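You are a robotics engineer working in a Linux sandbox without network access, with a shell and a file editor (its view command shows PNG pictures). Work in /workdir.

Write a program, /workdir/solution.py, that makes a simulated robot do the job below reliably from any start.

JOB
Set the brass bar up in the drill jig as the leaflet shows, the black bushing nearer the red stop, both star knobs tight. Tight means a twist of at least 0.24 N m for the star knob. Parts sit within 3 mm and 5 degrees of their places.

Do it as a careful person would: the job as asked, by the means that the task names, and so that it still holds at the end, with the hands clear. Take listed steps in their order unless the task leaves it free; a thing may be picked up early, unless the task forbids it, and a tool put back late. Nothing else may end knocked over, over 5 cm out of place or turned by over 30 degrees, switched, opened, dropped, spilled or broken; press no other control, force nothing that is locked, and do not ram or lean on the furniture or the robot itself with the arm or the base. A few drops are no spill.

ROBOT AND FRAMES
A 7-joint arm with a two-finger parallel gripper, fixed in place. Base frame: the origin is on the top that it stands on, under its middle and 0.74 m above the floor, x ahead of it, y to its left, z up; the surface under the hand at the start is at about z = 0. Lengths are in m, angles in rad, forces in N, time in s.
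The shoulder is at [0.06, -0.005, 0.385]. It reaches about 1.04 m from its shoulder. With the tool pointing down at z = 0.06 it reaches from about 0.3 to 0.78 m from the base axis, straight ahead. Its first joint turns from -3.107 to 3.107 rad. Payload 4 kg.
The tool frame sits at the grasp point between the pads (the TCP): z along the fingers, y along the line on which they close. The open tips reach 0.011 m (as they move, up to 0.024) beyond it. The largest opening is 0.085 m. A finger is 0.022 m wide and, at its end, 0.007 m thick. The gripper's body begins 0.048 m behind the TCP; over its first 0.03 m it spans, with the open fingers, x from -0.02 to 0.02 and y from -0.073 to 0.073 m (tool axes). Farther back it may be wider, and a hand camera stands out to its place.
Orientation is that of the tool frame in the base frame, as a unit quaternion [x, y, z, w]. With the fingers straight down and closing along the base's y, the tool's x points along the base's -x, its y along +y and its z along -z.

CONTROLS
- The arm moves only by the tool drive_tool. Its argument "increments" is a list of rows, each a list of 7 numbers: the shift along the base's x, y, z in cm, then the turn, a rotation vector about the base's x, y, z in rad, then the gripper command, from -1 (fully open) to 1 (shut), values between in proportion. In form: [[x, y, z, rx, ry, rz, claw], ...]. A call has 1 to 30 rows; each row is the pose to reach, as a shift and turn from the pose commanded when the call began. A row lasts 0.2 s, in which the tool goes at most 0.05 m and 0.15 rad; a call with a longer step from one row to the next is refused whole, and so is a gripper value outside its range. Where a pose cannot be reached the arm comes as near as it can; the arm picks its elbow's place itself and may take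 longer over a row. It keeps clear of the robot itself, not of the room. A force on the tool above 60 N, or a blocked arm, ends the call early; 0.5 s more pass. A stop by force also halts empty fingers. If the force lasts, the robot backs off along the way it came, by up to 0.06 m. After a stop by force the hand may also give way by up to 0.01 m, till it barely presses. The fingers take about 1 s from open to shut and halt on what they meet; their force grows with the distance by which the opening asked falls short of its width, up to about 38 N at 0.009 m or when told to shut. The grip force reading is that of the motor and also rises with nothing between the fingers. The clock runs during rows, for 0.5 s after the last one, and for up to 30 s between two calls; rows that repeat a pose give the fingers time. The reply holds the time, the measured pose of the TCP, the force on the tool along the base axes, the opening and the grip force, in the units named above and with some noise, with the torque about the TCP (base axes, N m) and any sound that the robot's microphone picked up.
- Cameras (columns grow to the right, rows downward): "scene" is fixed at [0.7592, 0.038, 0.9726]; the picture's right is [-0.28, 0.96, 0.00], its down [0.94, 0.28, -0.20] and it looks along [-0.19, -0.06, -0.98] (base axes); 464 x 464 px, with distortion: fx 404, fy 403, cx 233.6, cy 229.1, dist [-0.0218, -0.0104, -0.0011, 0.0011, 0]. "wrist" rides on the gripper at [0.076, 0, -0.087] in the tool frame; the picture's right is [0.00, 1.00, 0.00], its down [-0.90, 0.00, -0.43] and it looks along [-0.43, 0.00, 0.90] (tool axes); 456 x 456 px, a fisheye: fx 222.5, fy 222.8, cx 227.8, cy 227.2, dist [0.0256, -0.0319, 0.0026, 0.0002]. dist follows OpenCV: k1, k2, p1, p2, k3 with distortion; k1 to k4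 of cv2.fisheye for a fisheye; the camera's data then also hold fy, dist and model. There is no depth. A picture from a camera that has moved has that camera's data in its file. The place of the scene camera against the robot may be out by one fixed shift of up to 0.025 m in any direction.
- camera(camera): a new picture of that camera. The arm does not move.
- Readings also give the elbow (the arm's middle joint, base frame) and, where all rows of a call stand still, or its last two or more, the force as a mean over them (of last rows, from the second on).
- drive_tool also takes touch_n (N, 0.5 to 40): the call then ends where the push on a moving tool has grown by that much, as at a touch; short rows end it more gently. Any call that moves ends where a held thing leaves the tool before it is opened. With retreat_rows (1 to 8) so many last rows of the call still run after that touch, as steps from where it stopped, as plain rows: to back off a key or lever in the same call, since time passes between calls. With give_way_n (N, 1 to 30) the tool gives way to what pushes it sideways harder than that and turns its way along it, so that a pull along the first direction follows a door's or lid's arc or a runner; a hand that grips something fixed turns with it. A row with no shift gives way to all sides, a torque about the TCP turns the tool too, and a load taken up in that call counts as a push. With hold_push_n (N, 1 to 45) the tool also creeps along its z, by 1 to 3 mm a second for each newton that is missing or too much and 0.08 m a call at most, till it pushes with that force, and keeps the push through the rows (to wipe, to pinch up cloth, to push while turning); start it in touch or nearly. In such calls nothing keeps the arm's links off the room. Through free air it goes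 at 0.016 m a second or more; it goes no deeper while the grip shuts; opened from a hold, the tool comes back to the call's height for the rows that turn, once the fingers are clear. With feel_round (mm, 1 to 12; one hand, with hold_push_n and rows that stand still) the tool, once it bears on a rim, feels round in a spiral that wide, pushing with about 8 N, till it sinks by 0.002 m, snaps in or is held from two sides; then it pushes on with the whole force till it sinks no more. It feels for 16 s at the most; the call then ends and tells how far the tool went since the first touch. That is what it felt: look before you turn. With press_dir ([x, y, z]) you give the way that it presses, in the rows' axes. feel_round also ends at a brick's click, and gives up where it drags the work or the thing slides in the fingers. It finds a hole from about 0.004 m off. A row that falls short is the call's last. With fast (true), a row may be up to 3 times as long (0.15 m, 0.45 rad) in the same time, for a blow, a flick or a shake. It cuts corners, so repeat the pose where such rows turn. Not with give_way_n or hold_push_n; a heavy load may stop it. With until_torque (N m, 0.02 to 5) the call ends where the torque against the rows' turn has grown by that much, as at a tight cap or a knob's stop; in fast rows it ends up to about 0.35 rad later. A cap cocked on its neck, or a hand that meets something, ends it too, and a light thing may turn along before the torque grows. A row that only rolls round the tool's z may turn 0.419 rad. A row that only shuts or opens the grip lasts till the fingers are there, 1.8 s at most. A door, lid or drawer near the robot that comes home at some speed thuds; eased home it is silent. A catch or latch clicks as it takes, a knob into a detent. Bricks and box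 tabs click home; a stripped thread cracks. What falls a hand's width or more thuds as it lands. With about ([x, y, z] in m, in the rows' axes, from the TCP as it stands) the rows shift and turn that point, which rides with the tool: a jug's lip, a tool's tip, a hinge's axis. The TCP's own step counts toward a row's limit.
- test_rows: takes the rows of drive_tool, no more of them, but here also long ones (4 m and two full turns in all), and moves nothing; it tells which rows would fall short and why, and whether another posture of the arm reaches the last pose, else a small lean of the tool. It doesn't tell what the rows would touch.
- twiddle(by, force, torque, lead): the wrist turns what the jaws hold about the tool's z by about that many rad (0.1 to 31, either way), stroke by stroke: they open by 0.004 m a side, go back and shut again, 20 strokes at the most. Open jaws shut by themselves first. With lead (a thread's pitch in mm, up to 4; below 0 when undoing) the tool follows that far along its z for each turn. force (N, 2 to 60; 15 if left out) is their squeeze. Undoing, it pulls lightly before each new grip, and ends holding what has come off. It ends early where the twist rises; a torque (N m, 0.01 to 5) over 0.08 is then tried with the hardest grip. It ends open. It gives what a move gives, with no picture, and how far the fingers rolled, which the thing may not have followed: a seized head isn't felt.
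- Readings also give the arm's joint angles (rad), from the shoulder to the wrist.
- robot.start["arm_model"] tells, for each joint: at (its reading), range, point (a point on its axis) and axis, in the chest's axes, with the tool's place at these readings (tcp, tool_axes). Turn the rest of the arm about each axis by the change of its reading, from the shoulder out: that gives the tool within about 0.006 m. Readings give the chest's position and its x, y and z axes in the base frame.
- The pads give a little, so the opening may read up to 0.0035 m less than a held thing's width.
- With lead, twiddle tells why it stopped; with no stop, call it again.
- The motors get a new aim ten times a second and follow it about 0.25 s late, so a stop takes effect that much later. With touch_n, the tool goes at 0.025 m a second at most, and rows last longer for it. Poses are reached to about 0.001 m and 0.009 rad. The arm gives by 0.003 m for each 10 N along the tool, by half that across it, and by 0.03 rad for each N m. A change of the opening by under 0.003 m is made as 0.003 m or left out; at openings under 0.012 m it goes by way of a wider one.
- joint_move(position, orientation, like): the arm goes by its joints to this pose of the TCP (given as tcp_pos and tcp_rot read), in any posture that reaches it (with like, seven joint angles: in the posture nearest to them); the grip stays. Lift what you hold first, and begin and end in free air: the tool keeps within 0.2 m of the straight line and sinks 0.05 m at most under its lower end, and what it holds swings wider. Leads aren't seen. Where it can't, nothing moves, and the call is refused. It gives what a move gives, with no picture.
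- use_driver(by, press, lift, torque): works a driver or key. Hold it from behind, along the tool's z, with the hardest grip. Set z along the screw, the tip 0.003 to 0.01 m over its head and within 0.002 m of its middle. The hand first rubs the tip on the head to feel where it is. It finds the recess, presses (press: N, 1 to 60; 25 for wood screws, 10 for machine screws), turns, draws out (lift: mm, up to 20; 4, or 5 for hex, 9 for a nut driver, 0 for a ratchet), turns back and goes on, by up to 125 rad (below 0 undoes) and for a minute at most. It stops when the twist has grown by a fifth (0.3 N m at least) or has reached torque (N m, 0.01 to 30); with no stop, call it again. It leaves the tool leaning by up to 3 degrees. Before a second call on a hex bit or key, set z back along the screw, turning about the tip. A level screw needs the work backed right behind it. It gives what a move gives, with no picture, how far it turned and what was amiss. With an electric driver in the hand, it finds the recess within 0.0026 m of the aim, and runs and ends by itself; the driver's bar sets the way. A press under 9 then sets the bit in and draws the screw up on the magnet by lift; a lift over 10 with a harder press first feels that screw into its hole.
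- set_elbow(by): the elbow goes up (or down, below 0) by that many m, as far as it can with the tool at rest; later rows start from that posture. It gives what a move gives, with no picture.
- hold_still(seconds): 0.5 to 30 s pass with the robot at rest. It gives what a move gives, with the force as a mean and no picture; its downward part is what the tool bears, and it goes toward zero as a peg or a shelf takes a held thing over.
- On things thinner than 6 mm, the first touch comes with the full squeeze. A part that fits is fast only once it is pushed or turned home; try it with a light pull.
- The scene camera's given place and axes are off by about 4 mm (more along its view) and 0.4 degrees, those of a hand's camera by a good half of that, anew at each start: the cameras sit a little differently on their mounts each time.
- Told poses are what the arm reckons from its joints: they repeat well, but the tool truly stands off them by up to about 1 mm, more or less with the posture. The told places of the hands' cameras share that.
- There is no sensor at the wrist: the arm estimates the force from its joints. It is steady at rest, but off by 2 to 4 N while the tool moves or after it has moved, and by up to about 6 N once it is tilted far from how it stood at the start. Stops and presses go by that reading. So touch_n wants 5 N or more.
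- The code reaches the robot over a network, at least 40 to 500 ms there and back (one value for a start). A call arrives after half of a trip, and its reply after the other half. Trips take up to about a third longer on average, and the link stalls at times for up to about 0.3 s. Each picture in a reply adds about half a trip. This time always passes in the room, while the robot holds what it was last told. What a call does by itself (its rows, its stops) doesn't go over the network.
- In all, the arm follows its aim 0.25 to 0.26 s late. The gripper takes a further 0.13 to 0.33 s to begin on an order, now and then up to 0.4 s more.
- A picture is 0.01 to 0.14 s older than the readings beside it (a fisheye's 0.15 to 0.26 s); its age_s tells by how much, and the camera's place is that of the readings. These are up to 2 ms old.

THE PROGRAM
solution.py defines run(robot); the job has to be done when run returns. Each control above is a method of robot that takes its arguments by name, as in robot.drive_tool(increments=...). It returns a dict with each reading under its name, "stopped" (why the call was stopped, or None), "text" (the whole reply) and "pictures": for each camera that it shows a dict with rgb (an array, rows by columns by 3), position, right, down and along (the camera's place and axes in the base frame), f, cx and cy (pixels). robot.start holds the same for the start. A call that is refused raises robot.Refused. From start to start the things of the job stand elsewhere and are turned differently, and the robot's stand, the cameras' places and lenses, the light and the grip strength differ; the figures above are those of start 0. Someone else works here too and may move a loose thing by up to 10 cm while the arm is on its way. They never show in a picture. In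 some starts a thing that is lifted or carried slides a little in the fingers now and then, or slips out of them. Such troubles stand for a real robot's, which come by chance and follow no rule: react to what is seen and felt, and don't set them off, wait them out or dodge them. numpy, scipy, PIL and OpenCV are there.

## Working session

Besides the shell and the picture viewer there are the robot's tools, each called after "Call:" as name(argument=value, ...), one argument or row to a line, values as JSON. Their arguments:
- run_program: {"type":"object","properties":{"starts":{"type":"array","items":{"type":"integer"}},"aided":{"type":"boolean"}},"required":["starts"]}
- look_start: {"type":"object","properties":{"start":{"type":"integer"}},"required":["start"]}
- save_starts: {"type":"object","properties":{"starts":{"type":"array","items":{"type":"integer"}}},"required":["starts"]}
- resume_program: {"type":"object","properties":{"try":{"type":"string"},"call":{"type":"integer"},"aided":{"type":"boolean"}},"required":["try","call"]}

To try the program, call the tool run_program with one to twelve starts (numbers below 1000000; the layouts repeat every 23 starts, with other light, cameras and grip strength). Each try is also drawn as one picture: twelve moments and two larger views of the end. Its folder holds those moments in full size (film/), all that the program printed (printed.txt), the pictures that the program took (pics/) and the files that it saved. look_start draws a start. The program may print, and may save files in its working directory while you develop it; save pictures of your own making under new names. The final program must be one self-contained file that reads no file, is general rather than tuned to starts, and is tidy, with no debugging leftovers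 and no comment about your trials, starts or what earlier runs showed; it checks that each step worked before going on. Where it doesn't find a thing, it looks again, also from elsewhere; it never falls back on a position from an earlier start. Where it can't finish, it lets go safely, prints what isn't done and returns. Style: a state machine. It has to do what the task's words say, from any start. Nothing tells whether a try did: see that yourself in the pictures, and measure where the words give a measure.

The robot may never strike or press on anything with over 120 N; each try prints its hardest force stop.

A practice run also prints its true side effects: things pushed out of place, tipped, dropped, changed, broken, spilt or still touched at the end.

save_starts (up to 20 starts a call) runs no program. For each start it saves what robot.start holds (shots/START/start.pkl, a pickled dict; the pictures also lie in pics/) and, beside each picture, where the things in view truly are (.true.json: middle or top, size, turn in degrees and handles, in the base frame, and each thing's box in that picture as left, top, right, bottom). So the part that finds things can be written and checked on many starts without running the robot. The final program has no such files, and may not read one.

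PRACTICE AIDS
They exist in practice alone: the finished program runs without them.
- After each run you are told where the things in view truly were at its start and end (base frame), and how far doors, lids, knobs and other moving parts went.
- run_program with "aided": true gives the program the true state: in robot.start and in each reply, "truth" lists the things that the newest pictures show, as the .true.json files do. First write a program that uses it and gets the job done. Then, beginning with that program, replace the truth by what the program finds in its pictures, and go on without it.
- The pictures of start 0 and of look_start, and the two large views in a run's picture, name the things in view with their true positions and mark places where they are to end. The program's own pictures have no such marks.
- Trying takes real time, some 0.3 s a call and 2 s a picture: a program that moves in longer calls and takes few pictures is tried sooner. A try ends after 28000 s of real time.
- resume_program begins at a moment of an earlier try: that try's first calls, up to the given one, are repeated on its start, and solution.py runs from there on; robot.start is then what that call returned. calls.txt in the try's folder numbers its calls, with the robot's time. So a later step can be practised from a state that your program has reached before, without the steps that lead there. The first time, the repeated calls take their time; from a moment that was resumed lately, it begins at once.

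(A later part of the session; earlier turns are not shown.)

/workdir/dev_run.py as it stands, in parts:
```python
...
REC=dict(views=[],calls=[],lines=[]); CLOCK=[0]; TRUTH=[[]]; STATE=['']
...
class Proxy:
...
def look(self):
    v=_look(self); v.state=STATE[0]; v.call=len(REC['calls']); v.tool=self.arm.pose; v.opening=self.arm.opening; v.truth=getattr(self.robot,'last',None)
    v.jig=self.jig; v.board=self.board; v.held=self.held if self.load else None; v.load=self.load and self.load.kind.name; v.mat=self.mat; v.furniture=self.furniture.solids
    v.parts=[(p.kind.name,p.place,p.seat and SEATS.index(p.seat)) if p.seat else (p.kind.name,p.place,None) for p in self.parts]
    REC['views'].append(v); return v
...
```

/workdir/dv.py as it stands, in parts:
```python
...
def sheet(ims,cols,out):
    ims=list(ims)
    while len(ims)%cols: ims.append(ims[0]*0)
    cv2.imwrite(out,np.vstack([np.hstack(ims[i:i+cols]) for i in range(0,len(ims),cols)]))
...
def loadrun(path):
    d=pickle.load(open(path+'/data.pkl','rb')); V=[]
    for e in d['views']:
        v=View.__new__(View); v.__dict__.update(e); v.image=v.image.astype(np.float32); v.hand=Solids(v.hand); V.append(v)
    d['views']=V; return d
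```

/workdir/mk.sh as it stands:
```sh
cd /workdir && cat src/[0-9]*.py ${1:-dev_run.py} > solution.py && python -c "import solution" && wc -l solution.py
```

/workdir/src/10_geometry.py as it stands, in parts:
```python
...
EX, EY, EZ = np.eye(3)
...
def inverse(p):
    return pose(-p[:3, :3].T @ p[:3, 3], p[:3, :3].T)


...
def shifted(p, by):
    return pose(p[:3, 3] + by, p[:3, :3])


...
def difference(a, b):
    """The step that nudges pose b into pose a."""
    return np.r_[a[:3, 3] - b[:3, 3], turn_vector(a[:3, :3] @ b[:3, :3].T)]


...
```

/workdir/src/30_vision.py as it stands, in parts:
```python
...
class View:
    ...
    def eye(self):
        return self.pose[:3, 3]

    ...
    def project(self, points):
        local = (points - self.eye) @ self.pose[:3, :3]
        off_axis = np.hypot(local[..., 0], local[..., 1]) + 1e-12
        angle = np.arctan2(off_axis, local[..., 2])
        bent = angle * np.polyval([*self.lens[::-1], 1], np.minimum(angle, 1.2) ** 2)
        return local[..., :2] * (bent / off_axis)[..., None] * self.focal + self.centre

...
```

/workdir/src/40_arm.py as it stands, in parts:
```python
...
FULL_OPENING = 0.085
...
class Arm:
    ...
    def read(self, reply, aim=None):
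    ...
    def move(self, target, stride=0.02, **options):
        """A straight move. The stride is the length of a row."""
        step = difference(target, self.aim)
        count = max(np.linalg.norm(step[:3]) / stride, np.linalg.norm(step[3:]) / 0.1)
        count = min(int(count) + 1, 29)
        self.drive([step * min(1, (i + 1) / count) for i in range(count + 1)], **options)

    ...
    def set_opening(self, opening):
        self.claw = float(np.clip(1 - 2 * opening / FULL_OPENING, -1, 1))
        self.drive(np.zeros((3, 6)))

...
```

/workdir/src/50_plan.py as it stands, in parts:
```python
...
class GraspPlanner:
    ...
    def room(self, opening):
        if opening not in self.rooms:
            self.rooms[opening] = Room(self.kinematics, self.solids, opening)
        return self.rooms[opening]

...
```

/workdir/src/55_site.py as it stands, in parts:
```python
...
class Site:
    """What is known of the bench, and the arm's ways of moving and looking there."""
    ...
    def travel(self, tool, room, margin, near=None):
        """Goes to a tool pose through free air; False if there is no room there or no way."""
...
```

```bash
cd /workdir; sed -n '/== stop pin/,$p' runs/018_start8/log.txt | grep -v -E "found \[\]" | cut -c1-175 | head -90
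```

```text
111|238 choose: == stop pin
120|255 inspect: standing pin 0.31 0.14 T[0.  0.3 0.3]/0
120|255 inspect: home? 339.0 0.0 0.0
120|255 plan_grasp: plan 0.23 direct open 0.028 tilts [0.1 0.1] grip [ 0.   0.  65.7] [  0. 180.   0.]
126|265 pick: hover [ 0.4 -0.6  0.   0.   0.   0. ] 0.27
127|268 pick: at grasp [-0.1  0.  -0.   0.8 -0.8 -0.6] None [-1.5  0.7  1.5]
128|271 pick: closed 0.0099 29.7 [-1.5  0.7  1.5]
129|273 lift: lift 0.0099 [-1.2  0.8 -1.2] None
131|281 carry: TROUBLE a move was stopped: the held thing left the tool; the commanded pose is now the measured one
139|293 search: found [('stop ', 0.51, 0.29, 'T[ 19.3 -68.3 -23. ]/0')]
145|314 inspect: inspect stop pin [ 94.9 -71.7  10.7] [-4.5 98.3  3.6] 0.35 0.21 T[ 16.3 -35.4  -4.3]/90
145|314 inspect: home? 94.7 81.6 0.0
145|314 plan_grasp: plan 2.57 [  -0.  -180.    -0.5] [  0.    0.1 -45.1] open 0.028 tilts [16.7 65. ] grip [-36.7   0.   43.1] [  0. 115.   0.]
150|344 pick: hover [ 0.4 -0.1 -0.   0.   0.  14.1] 0.14
150|344 pick: TROUBLE the stop pin is not seen where it was
157|355 inspect: inspect stop pin [ 95.3 -71.2  11.2] [-133.6   -4.6 -116.5] 0.36 0.18 T[ 16.7 -35.1  -3.5]/90
157|355 inspect: home? 94.8 82.2 0.0
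157|355 plan_grasp: plan 2.12 [  -0.  -180.    -0.5] [  0.    0.1 -45.1] open 0.028 tilts [22.2 60. ] grip [-34.8   0.   46.7] [  0. 120.   0.]
162|381 pick: hover [ -0.7   0.9   0.   -0.   -0.  -13.6] 0.23
163|384 pick: at grasp [-0.1 -0.3  0.6  0.6 -1.2 -1.6] None [-1.5  1.4  4. ]
164|386 pick: closed 0.0 24.1 [-1.4  0.8  2.7]
166|390 pick: TROUBLE the fingers did not close on the stop pin
173|401 search: found [('stop ', 0.36, 0.19, 'T[-2.  -0.5 -0. ]/90'), ('stop ', 0.45, 0.19, 'T[  6.1 -47.9   3.1]/90')]
179|416 inspect: inspect stop pin [ 78.7 -70.6  10.9] [-0.1 90.1  0.2] 0.29 0.16 T[  7.1 -48.5  -0. ]/90
179|416 inspect: gone
185|431 inspect: inspect stop pin [118.9 -53.2   8.4] [-40.1  79.4  42.9] 0.3 0.18 T[-0.8  0.  -0.7]/90
185|431 inspect: home? 80.9 86.3 0.0
185|431 plan_grasp: plan 2.25 direct open 0.028 tilts [51.3 34.9] grip [21.4  0.  62.9] [  -0. -145.   -0.]
191|450 pick: hover [ 0.3  0.4 -0.  -0.  -0.  18.2] 0.28
192|453 pick: at grasp [-0.2  0.1 -0.   1.2  3.  -1.2] None [-3.8 -1.   2.5]
193|455 pick: closed 0.0096 30.1 [-3.7 -1.   2.6]
194|457 lift: lift 0.0096 [-4.3 -0.1 -0.1] None
199|472 align: held [-0.  -0.  -0.  -0.2  0.1  0.2] 0.22 0.0096 T[-0.3  0.6  0.9]/176
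199|472 align: jig [-0.2  0.4 -0.  -0.1  0.1  0.5] 0.49
199|472 align: step [  0.2  -0.4 -22.   -0.7   0.8  -0. ]
202|476 align: held [ 0.  -0.3  0.   0.3  0.  -0.2] 0.29 0.0096 T[-0.2  0.3 -0. ]/176
202|476 align: jig [ 0.  -0.3 -0.  -0.1  0.1  2.3] 0.38
202|476 align: step [ 0.  -0.2 -0.1 -1.1  0.3 -0. ]
204|480 insert: down [ 0.2 -0.  14.5 -1.4  0.7  0.3] [-0.8 -1.2  1.2] stopped in row 7: th 0.0096
205|497 insert: feel [  1.9   1.6  11.1  -5.1   7.5 -24.1] [-2.2 -1.4  7.8] None
207|500 insert: down [ 2.1  1.8  9.1 -1.   1.  -8.6] [-1.4 -0.6  0. ] stopped in row 6: th 0.0099
208|518 insert: feel [  0.6  -3.8   3.9  -0.3   0.  -35.8] [-1.6 -1.2  7.8] None
210|522 insert: down [ -1.1  -4.9 -10.1   0.7  -1.  -27.2] [-0.4 -1.4  1.9] stopped in row 7: th 0.0
210|522 insert: TROUBLE the stop pin does not go into its seat
218|536 search: found [('stop ', 0.45, 0.32, 'T[ 89.8 -11.8 -31. ]/116')]
224|548 search_jig: jig [ 0.3 -0.1 -0.  -0.  -0.  -1.3] 0.52
224|548 search_jig: on jig 0.54 0.41 [-76.6   0.3  33.2] [-85.7  72.4  68.1] T[-121.2  -87.1  -15.1]/116
231|568 inspect: inspect stop pin [-76.4   0.   34.5] [-86.   73.2  67.4] 0.32 0.22 T[-121.1  -87.1  -14.2]/116
231|568 inspect: home? 150.2 76.9 0.0
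236|596 drag: drag [-12.  -20.8   0. ] [-0.   0.3 -3.1 -1.   1.7 -4.4] [-0.9  1.2  1.5] None
237|598 drag: dragged [-11.8 -20.8  -3.3  -1.    1.7  -4.4] [-0.5  2.8  0.1] None
247|618 inspect: inspect stop pin [-83.4 -10.7   9.2] [-70.3  71.8  67.5] 0.57 0.14 T[-116.   -95.8  -34.3]/116
247|618 inspect: gone
255|634 search: found [('stop ', 0.42, 0.26, 'T[ 82.4 -17.9 -28.8]/116')]
261|661 search_jig: jig [-0.3  0.   0.   0.1 -0.   1.5] 0.47
261|661 search_jig: on jig 0.47 0.25 [ 29.4 -49.7  25.3] [ 0.8 91.8 -0.6] T[ 30.9 -43.9 -17.6]/116
268|681 inspect: inspect stop pin [ 31.8 -50.6  23.4] [ 0.4 91.4 -0.2] 0.6 0.3 T[ 33.  -42.8 -19.3]/116
268|681 inspect: home? 54.1 88.6 0.0
273|719 drag: drag [ 17. -17.   0.] [ 0.   0.2 -2.2  1.8 -0.8 -0.5] [-1.6  2.   3.4] None
274|722 drag: dragged [ 16.6 -17.1  -2.8   0.    0.   -0.5] [-0.7  2.1 -0.5] None
283|742 inspect: inspect star knob [ 70.2 -75.3  13.4] [-46.9  46.9  81.6] 0.26 0.09 T[-110.1 -208.1    0.7]/0
283|742 inspect: gone
283|742 inspect: found [('stop ', 0.33, 0.21, 'T[ 80.9 -23.3 -31. ]/116')]
289|758 inspect: inspect stop pin [ 79.1 -70.1  10.9] [-0.1 90.1  0.2] 0.34 0.22 T[ 80.  -22.9 -31. ]/116
289|758 inspect: home? 85.9 89.9 0.0
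289|758 plan_grasp: plan 2.25 [  -0.  -180.    -0.5] [  0.    0.1 -45.1] open 0.028 tilts [30. 60.] grip [-34.8   0.   46.7] [  0. 120.   0.]
295|782 pick: hover [ 0.9 -0.3 -0.  -0.   0.   2.2] 0.03
295|782 pick: TROUBLE the stop pin is not seen where it was
302|793 inspect: inspect stop pin [ 79.3 -71.3  10.9] [-127.3   -0.  -127.1] 0.34 0.09 T[ 81.  -23.6 -31. ]/116
302|793 inspect: gone
314|819 search_jig: jig [ 0.4  0.1  0.  -0.   0.  -1.6] 0.5
314|819 search_jig: on jig 0.62 0.41 [-86.6 -49.6  25. ] [ 1.  91.9 -0.7] T[ -50.6 -126.1  -18.1]/116
320|836 inspect: inspect stop pin [-87.9 -50.6  23.1] [ 0.4 90.  -0.2] 0.52 0.23 T[ -51.6 -127.6  -19.1]/116
320|836 inspect: home? 137.7 90.0 0.0
324|864 drag: drag [ 17. -17.   0.] [ 0.5  0.1 -1.9 -0.8 -1.8  4. ] [-1.7  1.9  4.6] None
325|867 drag: dragged [ 16.4 -17.2  -4.1  -0.8  -1.8   4. ] [-1.5  3.3  0.2] None
335|888 inspect: inspect stop pin [-88.8 -51.4  11.3] [-0.4 90.9  0.5] 0.67 0.17 T[ -52.  -128.4  -31.3]/116
335|888 inspect: gone
335|888 inspect: found [('stop ', 0.37, 0.26, 'T[ 81.  -22.9 -31. ]/116')]
343|908 inspect: inspect stop pin [ 79.2 -71.9   7.5] [ 0.2 91.4 -0.1] 0.37 0.15 T[ 81.5 -24.1 -35.1]/116
343|908 inspect: gone
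349|920 search: found [('stop ', 0.24, 0.21, 'T[ 85.  -13.9 -32.2]/116')]
355|930 search_jig: jig [-0.2 -0.5 -0.   0.  -0.1 -1.6] 0.48
355|930 search_jig: on jig 0.45 0.33 [-53.7 -48.8  26.7] [ 2.7 96.3 -2.4] T[ -27.6 -103.5  -18.6]/116
362|948 inspect: inspect stop pin [-53.7 -49.8  26.7] [ 1.2 96.3 -1.1] 0.42 0.21 T[ -27.7 -103.3  -18.6]/116
362|948 inspect: home? 106.4 83.7 0.0
363|964 give_up: END ['stop pin', 'brass bar', 'bushing plate', 'black bushing', 'gold bushing', 'first star knob', 'second star knob'] cpu 272
```

```bash
cd /workdir; grep -E "survey" runs/018_start22/log.txt | cut -c1-700; sed -n '/== first star/,$p' runs/018_start22/log.txt | grep -v -E "stroke|found \[\]" | cut -c1-200 | head -40; grep -E "drag" runs/018_start11/log.txt; sed -n '/== brass/,/== bushing/p' runs/018_start11/log.txt | grep -E "inspect: insp|plan " | cut -c1-170
```

```text
47|114 survey: found [('bushi', 0.77, 0.91, 'T[ 0.6  0.5 -1. ]/0'), ('brass', 0.51, 0.59, 'T[-0.2 -0.1 -0.5]/0'), ('star ', 0.47, 0.44, 'T[-0.8  0.7 -0.4]/0'), ('black', 0.36, 0.24, 'T[-143.5  -59.4    3.9]/0'), ('black', 0.49, 0.29, 'T[-0.2  1.2 -0.6]/0'), ('vee b', 0.47, 0.36, 'T[ 0.7  0.6 -0.1]/0'), ('gold ', 0.44, 0.4, 'T[-0.7  0.8 -0.2]/0')]
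401|877 choose: == first star knob
408|891 inspect: inspect star knob [ 344.4 -126.9   -1.5] [  0.4   0.4 -52. ] 0.39 0.38 T[ 0.1 -0.3 -1.8]/0
408|891 plan_grasp: plan 0.02 direct open 0.05 tilts [0.4 0. ] grip [ 0.   0.  38.8] [  0. 180.   0.]
412|900 pick: hover [-0.1  0.1 -0.  -0.   0.  -2.8] 0.3
413|903 pick: at grasp [ 0.6  0.1 -0.3 -0.8  1.2  6.3] None [-0.6 -0.2 -0.1]
414|905 pick: closed 0.0324 42.9 [-1.1 -0.4 -0.7]
414|905 pick: home? 389.5 0.4 0.0
415|907 lift: lift 0.0324 [-0.7 -0.1 -1.3] None
420|916 align: held [-0.1  0.7 -0.   0.1 -0.  -0.2] 0.28 0.0324 T[ 0.2  0.2 -1.5]/0
420|916 align: jig [-0.3  0.4 -0.  -0.   0.   7.9] 0.51
420|916 align: step [ -0.5   0.5 -22.2   1.1   2.5  14.4]
423|919 align: held [ 0.   0.5  0.   0.3 -0.3 -0.2] 0.29 0.0324 T[ 0.  -0.3 -1. ]/0
423|919 align: jig [ 0.1 -0.1 -0.  -0.  -0.  -1.1] 0.5
423|919 align: step [-0.3 -0.1  0.3  0.7  0.2 -2.9]
425|922 insert: down [ 0.5  0.2  6.4 -0.7 -0.2  2.9] [ 0.8 -1.1  1.4] stopped in row 6: th 0.0324
425|922 start_thread: window 2.7 2.7 6.4
526|1158 release: jig [-0.1 -0.1  0.   0.  -0.  -0.6] 0.41
526|1158 release: seated 0.48 T[-0.8 -0.8 -0.9]/0
526|1158 release: home? 0.6 0.2 0.0
526|1158 choose: == second star knob
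545|1185 search_jig: jig [-0.1  0.3 -0.   0.   0.  -1.9] 0.54
545|1185 search_jig: on jig 0.4 0.19 [ 31.7 -32.3  40.9] [ 72.1  72.5 -67.3] T[ 80.8 -36.1 -48.3]/0
553|1225 inspect: inspect vee block [ 32.5 -34.5  55.6] [ 126.9 -127.3    4.2] 0.18 0.14 T[ 16.1 -32.1  -0.5]/0
553|1225 inspect: gone
595|1334 search_jig: jig [ 0.8 -0.3 -0.   0.1  0.  -3.3] 0.45
595|1334 search_jig: on jig 0.34 0.13 [38.5  2.3 45.6] [ 53.3  51.7 -74.4] T[ 61.5  -6.4 -38.1]/0
621|1419 search: found [('vee b', 0.33, 0.28, 'T[511.3  11.7 -29.1]/0')]
633|1440 search: found [('vee b', 0.3, 0.19, 'T[ 276.2 -268.1  -19.1]/0'), ('star ', 0.29, 0.21, 'T[ 146.9 -186.6   -2.1]/90')]
639|1456 inspect: inspect star knob [ 223.  -363.8    9.3] [  0.3  96.8 151. ] 0.18 0.09 T[ 148.1 -186.4   -1.2]/90
639|1456 inspect: gone
657|1506 search: found [('star ', 0.27, 0.19, 'T[  35.1 -298.3   -2.1]/90')]
665|1532 inspect: inspect star knob [  51.5 -369.9   17.3] [ 10.6 122.1 122.2] 0.15 0.08 T[  32.  -310.     1.5]/90
665|1532 inspect: gone
680|1591 search: found [('vee b', 0.3, 0.19, 'T[ 395.6 -102.8  -26.1]/0')]
723|1717 search: found [('star ', 0.26, 0.19, 'T[-163.   655.    -1.5]/90')]
731|1735 inspect: inspect black drill bushing [602.3 467.1  13.2] [ 120.4   16.8 -117.4] 0.16 0.08 T[ 98.8 757.7 -63.3]/0
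731|1735 inspect: gone
731|1735 inspect: found [('black', 0.31, 0.19, 'T[ 58.2 713.2 -64.5]/0'), ('black', 0.44, 0.31, 'T[-18.3 630.7 -66.1]/0')]
747|1790 search: found [('vee b', 0.3, 0.22, 'T[-390.  -192.9  -26.1]/0')]
766|1879 search: found [('star ', 0.33, 0.18, 'T[-133.5 -446.3  -74.6]/0')]
153|318 drag: drag [ 17. -17.   0.] [ 0.7 -0.2  0.6  3.4  2.9  5.8] [0.  0.2 0.9] stopped in row 20: the force o
155|322 drag: dragged [ 17.7 -17.6   0.7   3.4   2.9   5.8] [-1.5 -0.5  4.6] None
149|290 inspect: inspect brass bar [ 93.8 203.9   9.7] [ 0.9 90.1 -0.9] 0.56 0.63 T[ 0.1 -0.  -0.8]/180
163|337 inspect: inspect brass bar [ 93.6 191.6  10.2] [ 1.  89.9 -1. ] 0.44 0.48 T[-0.1  0.  -0.2]/108
163|337 plan_grasp: plan 1.72 direct open 0.026 tilts [15.   0.1] grip [60.   0.  20.6] [ -0. -90.  -0.]
```

```bash
cd /workdir; export OMP_NUM_THREADS=1 OPENBLAS_NUM_THREADS=1; cat > h6.py <<'E'
from dv import *
d=loadrun(sys.argv[1]); name=sys.argv[2]; lo,hi=int(sys.argv[3]),int(sys.argv[4]); ims=[]
for v in d['views']:
    if lo<=v.call<=hi:
        T=[t for t in v.truth if t['name']==name]
        if not T: continue
        c=np.array(T[0]['centre']); u=v.project(c[None])[0]; h=70; size=228; k=size/2/h
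        M=np.array([[k,0,size/2-k*u[0]],[0,k,size/2-k*u[1]]])
        im=cv2.warpAffine(v.image[:,:,::-1].copy(),M,(size,size),flags=cv2.INTER_CUBIC); im=np.clip(im,0,255).astype(np.uint8)
        cv2.putText(im,'%s %d'%(v.state,v.call),(3,14),0,0.45,(0,0,255),1); ims.append(im)
sheet(ims[:30],6,'o.png')
E
python h6.py runs/018_start8 "stop pin" 131 260
```

```text
(no output)
```

View /workdir/o.png

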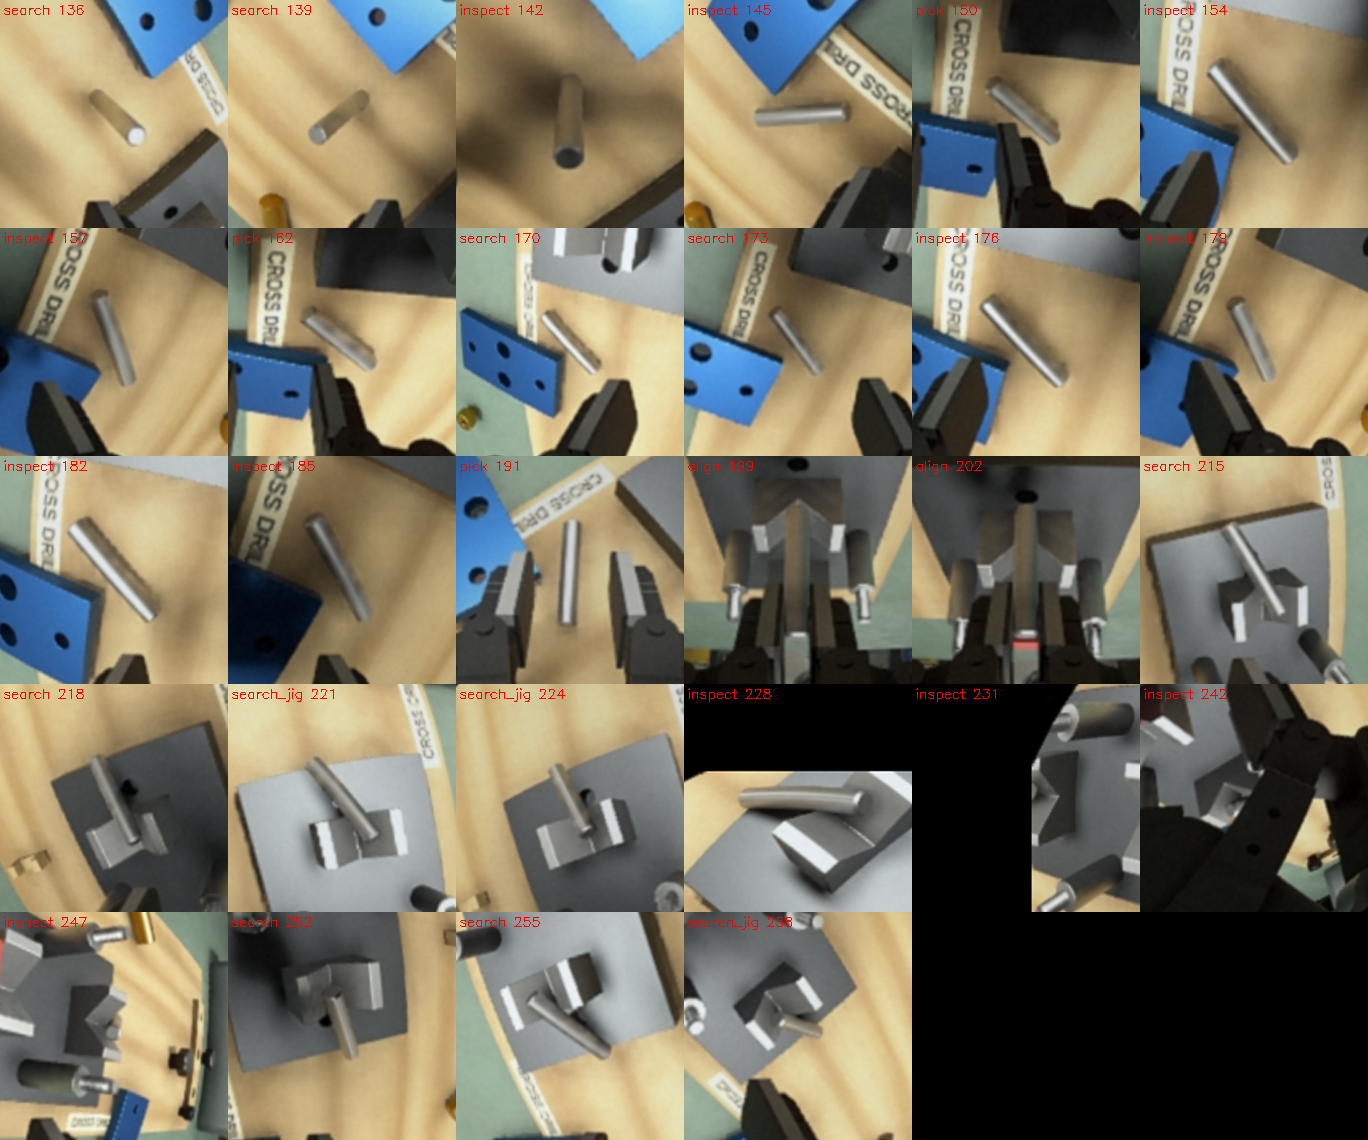

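```bash
cd /workdir; export OMP_NUM_THREADS=1 OPENBLAS_NUM_THREADS=1; grep -c "insert: down" runs/01[5-8]*/log.txt | tr '\n' ' ' | sed 's/runs.//g; s/.log.txt//g'; echo; grep -B1 -A1 "insert: feel" runs/01[5-8]*/log.txt | grep -v -E "016_start5|018_start8" | cut -c1-170; cat > h7.py <<'E'
from dv import *
d=loadrun('runs/018_start8')
out=[]
for v in d['views']:
    if v.call<131 and v.state in('survey','calibrate_camera'):
        r=d['calls'][v.call-2][2]; out.append((v.call,np.round(v.tool,5).tolist(),r['joint angles']))
print([o[0] for o in out])
open('dev_rev.py','w').write(open('dev_run.py').read()+'''
POSES=%r
def run(robot):
    site=Site(Proxy(robot)); arm=site.arm; site.unknown=0.11
    arm.move(shifted(arm.aim,0.08*EZ)); arm.set_opening(FULL_OPENING)
    for call,tool,joints in POSES:
        STATE[0]='rev%%d'%%call
        if site.travel(np.array(tool),site.room(),0,np.array(joints)): site.look()
        else: print('no way',call)
    for v in REC['views']:
        v.image=np.clip(v.image+0.5,0,255).astype(np.uint8); v.hand=v.hand.solids
    REC['views']=[v.__dict__ for v in REC['views']]; pickle.dump(REC,open('data.pkl','wb'))
'''%[o for i,o in enumerate(out) if i in(0,1) or i>=5])
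E
python h7.py; sh mk.sh dev_rev.py; sed -n '130,133p;212,214p' runs/018_start8/calls.txt | cut -c1-80
```

```text
015_start0:3 015_start10:9 015_start3:9 015_start6:9 016_start0:9 016_start1:9 016_start2:2 016_start4:9 016_start5:15 016_start6:9 017_start11:3 017_start14:11 017_start16:11 017_start2:9 017_start21:9 017_start5:12 018_start11:9 018_start20:9 018_start22:8 018_start7:9 018_start8:5 018_start9:9 
--
--
--
runs/017_start14/log.txt-245|580 insert: down [-0.2 -0.   2.2  0.  -2.7  1.5] [-0.4  0.4 -0.9] stopped in row 21: t 0.0197
runs/017_start14/log.txt:246|587 insert: feel [  2.6   2.    2.7 -18.   -8.7  11.5] [-0.2  0.5  6. ] stopped in row 3: it sank and bears again, or is held from two sides;
runs/017_start14/log.txt-248|590 insert: down [ 0.1 -0.8  2.4  0.  -0.  -2. ] [-0.2  1.1 -0.7] stopped in row 5: th 0.0197
--
runs/017_start16/log.txt-140|321 insert: down [ 0.1  0.4 14.3 -3.2 -2.3 -0. ] [1.6 0.5 1.7] stopped in row 6: th 0.0101
runs/017_start16/log.txt:141|334 insert: feel [ -0.4   3.2  -2.6 -15.   11.2  -4.4] [-0.   0.7  8.2] stopped in row 3: it sank and bears again, or is held from two sides;
runs/017_start16/log.txt-143|336 insert: down [ 0.1 -0.2 -2.4 -1.1  2.6 -0. ] [2.7 1.1 3. ] None 0.0101
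--
runs/017_start5/log.txt-101|230 insert: down [0.3 0.  3.1 0.7 0.8 0.1] [1.  1.7 0.4] stopped in row 9: th 0.044
runs/017_start5/log.txt:102|248 insert: feel [  0.6  -0.1   3.1   4.8  -4.  -25.9] [0.8 2.  7.1] None
runs/017_start5/log.txt-104|250 insert: down [-0.2  0.   3.4  5.2 -2.2 -6.3] [-1.1 -2.9 -0.8] stopped in row 4: th 0.044
--
runs/017_start5/log.txt-281|594 insert: down [-0.5 -0.5  3.5  0.  -4.8  0. ] [-0.1  0.3  2.4] stopped in row 11: t 0.02
runs/017_start5/log.txt:282|601 insert: feel [ 0.2  2.7  3.5 -9.   8.  -6.3] [-0.8 -0.4  9.3] stopped in row 3: it sank and bears again, or is held from two sides; 
runs/017_start5/log.txt-284|603 insert: down [0.  0.  3.3 0.  0.  1.9] [1.  0.7 1.5] stopped in row 5: th 0.02
--
runs/017_start5/log.txt-321|681 insert: down [ 0.5 -0.2 10.5  3.4  1.5 -0. ] [1.1 1.9 1.7] stopped in row 6: th 0.0196
runs/017_start5/log.txt:322|686 insert: feel [  2.6   1.9   0.8 -18.7   7.5  -0.8] [0.3 1.1 8.6] stopped in row 3: it sank and bears again, or is held from two sides; 
runs/017_start5/log.txt-324|689 insert: down [-0.1  0.1  0.9  0.   0.   0. ] [0.5 1.  1.4] stopped in row 4: th 0.0196
--
[15, 18, 21, 26, 30, 33, 36, 39, 42, 45, 48]
2063 solution.py
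130 274.1 s drive_tool
131 281.0 s joint_move
132 283.2 s drive_tool
133 285.9 s drive_tool
212 526.6 s drive_tool
213 530.4 s joint_move
214 531.7 s hold_still
```

Call:
resume_program(
  try="runs/018_start8",
  call=131,
  aided=true,
)

```text
start 8: the program crashed; ended at 281 s after 0 calls; force stops 0; side effects: none; picture: runs/019_start8/film.png
truly, at the start (base frame, m): vee block middle [0.294, -0.086, 0.021], turned 94.0 degrees; vee block middle [0.223, -0.166, 0.015], turned 109.0 degrees; stop pin middle [0.661, 0.294, 0.034], turned 45.0 degrees; brass bar middle [0.428, 0.168, 0.016], turned -14.0 degrees; bushing plate middle [0.628, 0.013, 0.01], turned -141.0 degrees; black drill bushing middle [0.738, 0.176, 0.017], turned -152.0 degrees; gold drill bushing middle [0.733, 0.028, 0.011], turned -57.0 degrees; star knob middle [0.646, 0.168, 0.019], turned -12.0 degrees; star knob middle [0.745, 0.305, 0.013], turned -116.0 degrees; jig base middle [0.441, -0.044, 0.045], turned 45.0 degrees; jig kit board middle [0.502, 0.078, 0.011], turned 45.0 degrees
truly, at the end (base frame, m): vee block middle [0.472, -0.013, 0.041], turned 45.0 degrees; vee block middle [0.409, -0.076, 0.041], turned 45.0 degrees; stop pin middle [0.558, 0.062, 0.034], turned -98.0 degrees; brass bar middle [0.428, 0.168, 0.016], turned -14.0 degrees; bushing plate middle [0.628, 0.013, 0.01], turned -141.0 degrees; black drill bushing middle [0.738, 0.176, 0.017], turned -152.0 degrees; gold drill bushing middle [0.733, 0.028, 0.011], turned -57.0 degrees; star knob middle [0.646, 0.168, 0.019], turned -12.0 degrees; star knob middle [0.745, 0.305, 0.013], turned -116.0 degrees; jig kit board middle [0.502, 0.078, 0.011], turned 45.0 degrees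; jig base middle [0.441, -0.044, 0.045], turned 45.0 degrees; drill jig leaflet middle [0.313, 0.305, 0.133], turned 46.0 degrees
Traceback (most recent call last):
  File "solution.py", line 2055, in run
    site=Site(Proxy(robot)); arm=site.arm; site.unknown=0.11
  File "solution.py", line 1276, in __init__
    - robot.start["pictures"]["wrist"]["position"])
      ~~~~~~~~~~~~~~~~~~~~~~~^^^^^^^^^
KeyError: 'wrist'
```

Call:
resume_program(
  try="runs/018_start8",
  call=211,
  aided=true,
)

```text
start 8: the program crashed; ended at 528 s after 0 calls; force stops 0; side effects: none; picture: runs/020_start8/film.png
truly, at the start (base frame, m): vee block middle [0.294, -0.086, 0.021], turned 94.0 degrees; vee block middle [0.223, -0.166, 0.015], turned 109.0 degrees; stop pin middle [0.661, 0.294, 0.034], turned 45.0 degrees; brass bar middle [0.428, 0.168, 0.016], turned -14.0 degrees; bushing plate middle [0.628, 0.013, 0.01], turned -141.0 degrees; black drill bushing middle [0.738, 0.176, 0.017], turned -152.0 degrees; gold drill bushing middle [0.733, 0.028, 0.011], turned -57.0 degrees; star knob middle [0.646, 0.168, 0.019], turned -12.0 degrees; star knob middle [0.745, 0.305, 0.013], turned -116.0 degrees; jig base middle [0.441, -0.044, 0.045], turned 45.0 degrees; jig kit board middle [0.502, 0.078, 0.011], turned 45.0 degrees
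truly, at the end (base frame, m): vee block middle [0.472, -0.013, 0.041], turned 45.0 degrees; vee block middle [0.409, -0.076, 0.041], turned 45.0 degrees; stop pin middle [0.523, 0.037, 0.011], turned -43.0 degrees; brass bar middle [0.428, 0.168, 0.016], turned -14.0 degrees; bushing plate middle [0.628, 0.013, 0.01], turned -141.0 degrees; black drill bushing middle [0.738, 0.176, 0.017], turned -152.0 degrees; gold drill bushing middle [0.733, 0.028, 0.011], turned -57.0 degrees; star knob middle [0.646, 0.168, 0.019], turned -12.0 degrees; star knob middle [0.745, 0.305, 0.013], turned -116.0 degrees; jig kit board middle [0.502, 0.078, 0.011], turned 45.0 degrees; jig base middle [0.441, -0.045, 0.045], turned 45.0 degrees; drill jig leaflet middle [0.313, 0.305, 0.133], turned 46.0 degrees
Traceback (most recent call last):
  File "solution.py", line 2055, in run
    site=Site(Proxy(robot)); arm=site.arm; site.unknown=0.11
  File "solution.py", line 1276, in __init__
    - robot.start["pictures"]["wrist"]["position"])
      ~~~~~~~~~~~~~~~~~~~~~~~^^^^^^^^^
KeyError: 'wrist'
```

```bash
cd /workdir; export OMP_NUM_THREADS=1 OPENBLAS_NUM_THREADS=1; grep -n "camera_shift" src/*.py | cut -c1-160; python - <<'E'
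from dv import *
d=loadrun('runs/018_start8'); v=d['views'][5]
print((inverse(v.tool)@v.told)[:3,3]*1000, d['start'].keys())
E
sed -i 's/^    site=Site(Proxy(robot)); arm=site.arm; site.unknown=0.11/    r=robot.camera(camera="wrist"); robot.start={**robot.start,**r}; print(robot.start.keys())\n&/' dev_rev.py; sh mk.sh dev_rev.py
```

```text
src/55_site.py:11:        self.camera_shift = (apply(self.arm.pose, CAMERA_MOUNT[:3, 3])
src/55_site.py:80:        picture = {**picture, "position": picture["position"] + self.camera_shift}
[ 76.31  -0.01 -86.65] dict_keys(['stopped', 'text', 'time', 'tcp_pos', 'tcp_rot', 'wrist_force', 'ft_torque', 'gripper_width', 'grip_force', 'joint angles', 'elbow', 'chest position', 'chest axes', 'truth', 'arm_model'])
2064 solution.py
```

Call:
resume_program(
  try="runs/018_start8",
  call=131,
  aided=true,
)

```text
start 8: the program ran to its end; ended at 327 s after 24 calls; force stops 0; side effects: none; picture: runs/021_start8/film.png
truly, at the start (base frame, m): vee block middle [0.294, -0.086, 0.021], turned 94.0 degrees; vee block middle [0.223, -0.166, 0.015], turned 109.0 degrees; stop pin middle [0.661, 0.294, 0.034], turned 45.0 degrees; brass bar middle [0.428, 0.168, 0.016], turned -14.0 degrees; bushing plate middle [0.628, 0.013, 0.01], turned -141.0 degrees; black drill bushing middle [0.738, 0.176, 0.017], turned -152.0 degrees; gold drill bushing middle [0.733, 0.028, 0.011], turned -57.0 degrees; star knob middle [0.646, 0.168, 0.019], turned -12.0 degrees; star knob middle [0.745, 0.305, 0.013], turned -116.0 degrees; jig base middle [0.441, -0.044, 0.045], turned 45.0 degrees; jig kit board middle [0.502, 0.078, 0.011], turned 45.0 degrees
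truly, at the end (base frame, m): vee block middle [0.472, -0.013, 0.041], turned 45.0 degrees; vee block middle [0.409, -0.076, 0.041], turned 45.0 degrees; stop pin middle [0.523, -0.15, 0.005], turned -102.0 degrees; brass bar middle [0.428, 0.168, 0.016], turned -14.0 degrees; bushing plate middle [0.628, 0.013, 0.01], turned -141.0 degrees; black drill bushing middle [0.738, 0.176, 0.017], turned -152.0 degrees; gold drill bushing middle [0.733, 0.028, 0.011], turned -57.0 degrees; star knob middle [0.646, 0.168, 0.019], turned -12.0 degrees; star knob middle [0.745, 0.305, 0.013], turned -116.0 degrees; jig base middle [0.441, -0.044, 0.045], turned 45.0 degrees; jig kit board middle [0.502, 0.078, 0.011], turned 45.0 degrees; drill jig leaflet middle [0.313, 0.305, 0.133], turned 46.0 degrees
dict_keys(['stopped', 'text', 'time', 'tcp_pos', 'tcp_rot', 'wrist_force', 'ft_torque', 'gripper_width', 'grip_force', 'joint angles', 'elbow', 'chest position', 'chest axes', 'truth', 'pictures', 'arm_model', 'taken'])
no way 18
```

```bash
cd /workdir; export OMP_NUM_THREADS=1 OPENBLAS_NUM_THREADS=1; cat > h8.py <<'E'
from dv import *
old={v.call:v for v in loadrun('runs/018_start8')['views']}
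ims=[]
for v in loadrun(sys.argv[1])['views']:
    e=old[int(v.state[3:])]; v.pose=v.told; e.pose=e.told
    print(difference(v.pose,e.pose)*1000)
    px=np.stack(np.meshgrid(np.arange(456.),np.arange(456.)),-1)
    rays=v.rays(px); depth=np.minimum((v.eye[2]-0.01)/np.maximum(-rays[...,2],0.01),0.6)
    o=cv2.remap(e.image,e.project(v.eye+rays*depth[...,None]).astype(np.float32),None,cv2.INTER_LINEAR)
    m=o.mean(2)>40
    g=np.median((v.image[m]+1)/(o[m]+1),axis=0); print(g); o=o*g
    k=cv2.getStructuringElement(cv2.MORPH_CROSS,(3,3))
    ex=np.maximum(v.image-cv2.dilate(o,k),cv2.erode(o,k)-v.image).max(2)/(o.mean(2)+25)
    ims+=[np.clip(v.image[:,:,::-1],0,255).astype(np.uint8),cv2.applyColorMap(np.clip(ex*255/0.2,0,255).astype(np.uint8),cv2.COLORMAP_INFERNO)]
ims=[cv2.resize(i,(380,380),interpolation=cv2.INTER_AREA) for i in ims]
sheet(ims[:16],4,'o.png')
E
python h8.py runs/021_start8
```

```text
[ 1.13 -0.07  0.09 -2.33 -1.28 -0.64]
[1.03 1.03 1.03]
[ 0.23 -0.47  0.29  4.45 -0.73  0.24]
[1.06 1.06 1.06]
[ 0.63 -0.47  0.49  2.1  -0.42 -0.  ]
[1. 1. 1.]
[ 0.93 -0.37 -0.31 -2.5  -0.65 -1.76]
[0.92 0.92 0.92]
[ 0.03  0.23  0.09 -2.32 -0.32  0.35]
[0.96 0.96 0.96]
[ 0.83  0.63 -0.31 -6.08 -1.78 -1.18]
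[1.01 1.01 1.01]
[ 0.93  0.13 -0.21 -3.95  1.75 -0.84]
[0.91 0.91 0.91]
```

View /workdir/o.png

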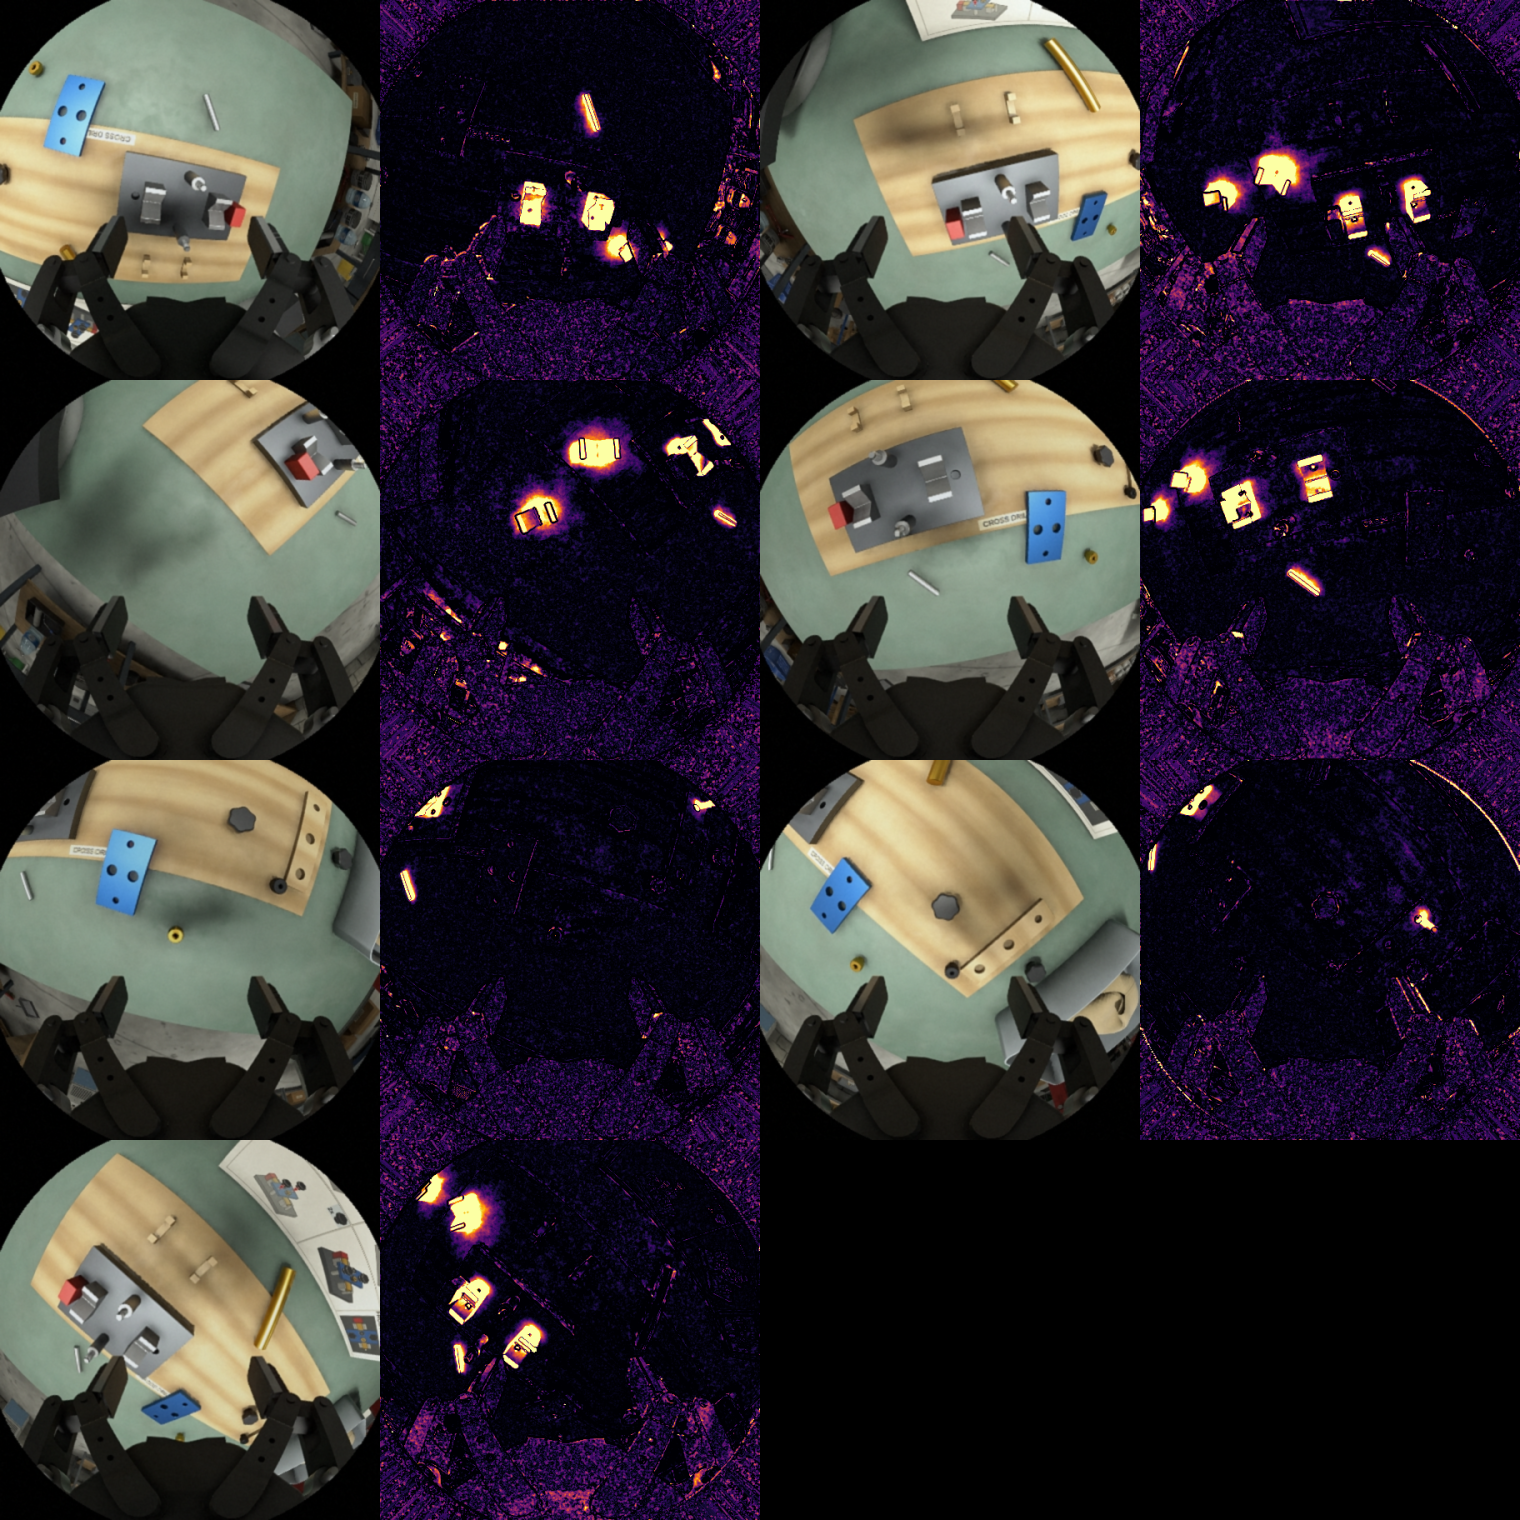

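```bash
cd /workdir; export OMP_NUM_THREADS=1 OPENBLAS_NUM_THREADS=1; head -40 runs/018_start7/calls.txt | cut -c1-60 | tr '\n' ';'; echo; head -12 runs/018_start7/log.txt | cut -c1-150; python - <<'E'
from dv import *
d=loadrun('runs/018_start7')
print(d['start']['tcp_pos'],d['start']['joint angles'])
for i,(n,k,r) in enumerate(d['calls'][:30]):
    if n=='joint_move': print(i,np.array(k['position']),np.array(k['like']),np.array(r['joint angles'])-k['like'], r['stopped'])
E
```

```text
1 1.1 s hold_still;2 1.2 s camera;3 5.7 s joint_move;4 6.9 s hold_still;5 7.0 s camera;6 9.2 s joint_move;7 10.3 s hold_still;8 10.5 s camera;9 14.1 s joint_move;10 16.2 s joint_move;11 17.8 s joint_move;12 19.1 s hold_still;13 19.3 s camera;14 25.0 s joint_move;15 26.1 s hold_still;16 26.3 s camera;17 28.4 s joint_move;18 29.5 s hold_still;19 29.7 s camera;20 33.2 s joint_move;21 35.3 s joint_move;22 36.9 s joint_move;23 38.2 s hold_still;24 38.4 s camera;25 42.6 s joint_move;26 43.7 s hold_still;27 43.9 s camera;28 46.5 s joint_move;29 47.7 s hold_still;30 47.8 s camera;31 51.2 s joint_move;32 52.3 s hold_still;33 52.5 s camera;34 62.3 s joint_move;35 63.4 s hold_still;36 63.6 s camera;37 69.3 s joint_move;38 70.5 s hold_still;39 70.6 s camera;40 73.1 s joint_move;
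2|1 find_jig: jig found 0.39
11|18 find_furniture: TROUBLE the arm refuses a move: it found no way there; nothing moved
13|19 find_jig: jig found 0.45
22|37 find_furniture: TROUBLE the arm refuses a move: it found no way there; nothing moved
24|38 find_jig: jig found 0.46
33|52 find_furniture: furniture [194.6 332.5   0.6] [ 0.  -0.   0.9] 0.74
33|52 find_furniture: furniture [636.8  65.    0.5] [ 0.  -0.  -0.1] 0.57
51|94 calibrate_camera: calibration [ 2.5 -1.9 -4.4] [-0.1 -0.1 -0.1] [ 229.5 -343.6   -0.1] [-0.  0.  0.] 0.47
51|94 calibrate_camera: furniture [195.1 332.5   1.4] [-0.  -0.   0.9] 0.78
51|94 calibrate_camera: furniture [637.1  65.1   1.8] [ 0.  -0.  -0.1] 0.56
69|122 survey: found [('bushi', 0.57, 0.66, 'T[-1.  -0.7 -0.3]/0'), ('brass', 0.52, 0.5, 'T[-0.7 -0.8 -0.2]/0'), ('star ', 0.42, 0.41, 'T[ 0.1 -0.7 -0
69|122 choose: == vee block by the red stop
[0.1803, -0.385, 0.3268] [-1.222, 0.305, 0.065, 1.763, -0.021, 1.075, -1.848]
2 [ 0.67 -0.31  0.35] [-0.62  0.9  -0.09  0.7  -0.2   1.41 -2.03] [ 0. -0.  0.  0. -0. -0. -0.] None
5 [ 0.59 -0.31  0.34] [-0.67  0.99 -0.07  0.53 -0.19  1.8  -2.02] [ 0.    0.    0.01  0.   -0.01  0.    0.01] None
8 [ 0.48 -0.24  0.39] [-0.63  0.38 -0.03  1.43 -0.12  1.26 -2.01] [ 0.01  0.    0.01 -0.01 -0.    0.01  0.01] None
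9 [ 0.38 -0.2   0.38] [-0.61  0.08 -0.01  1.89 -0.08  1.   -2.  ] [ 0. -0. -0.  0.  0. -0. -0.] None
10 [ 0.33 -0.17  0.36] [-0.61 -0.08 -0.01  2.12 -0.05  0.86 -2.  ] [-0.01 -0.   -0.    0.   -0.   -0.    0.  ] None
13 [ 0.67 -0.31  0.35] [-0.61  0.9  -0.08  0.69 -0.2   1.42 -2.03] [ 0.01  0.    0.04 -0.01 -0.03  0.01  0.01] None
16 [ 0.59 -0.31  0.34] [-0.66  1.   -0.07  0.51 -0.19  1.8  -2.03] [ 0.01 -0.01  0.05  0.01 -0.04 -0.    0.01] None
19 [ 0.48 -0.24  0.39] [-0.62  0.38 -0.01  1.43 -0.12  1.27 -2.02] [-0.01 -0.   -0.01 -0.    0.01 -0.   -0.01] None
20 [ 0.39 -0.19  0.38] [-0.6   0.08 -0.01  1.88 -0.07  1.   -2.02] [-0.   -0.   -0.    0.    0.   -0.01 -0.  ] None
21 [ 0.34 -0.17  0.36] [-0.59 -0.08 -0.01  2.11 -0.05  0.86 -2.02] [-0.01  0.   -0.01 -0.    0.    0.   -0.01] None
24 [ 0.68 -0.21  0.34] [-0.29  0.66  0.03  1.18  0.06  1.01 -2.34] [-0.    0.   -0.   -0.01  0.01  0.01 -0.  ] None
27 [ 0.51 -0.16  0.34] [-0.29  0.27  0.03  1.83  0.08  0.75 -2.36] [ 0.02 -0.    0.03  0.   -0.01 -0.    0.01] None
```

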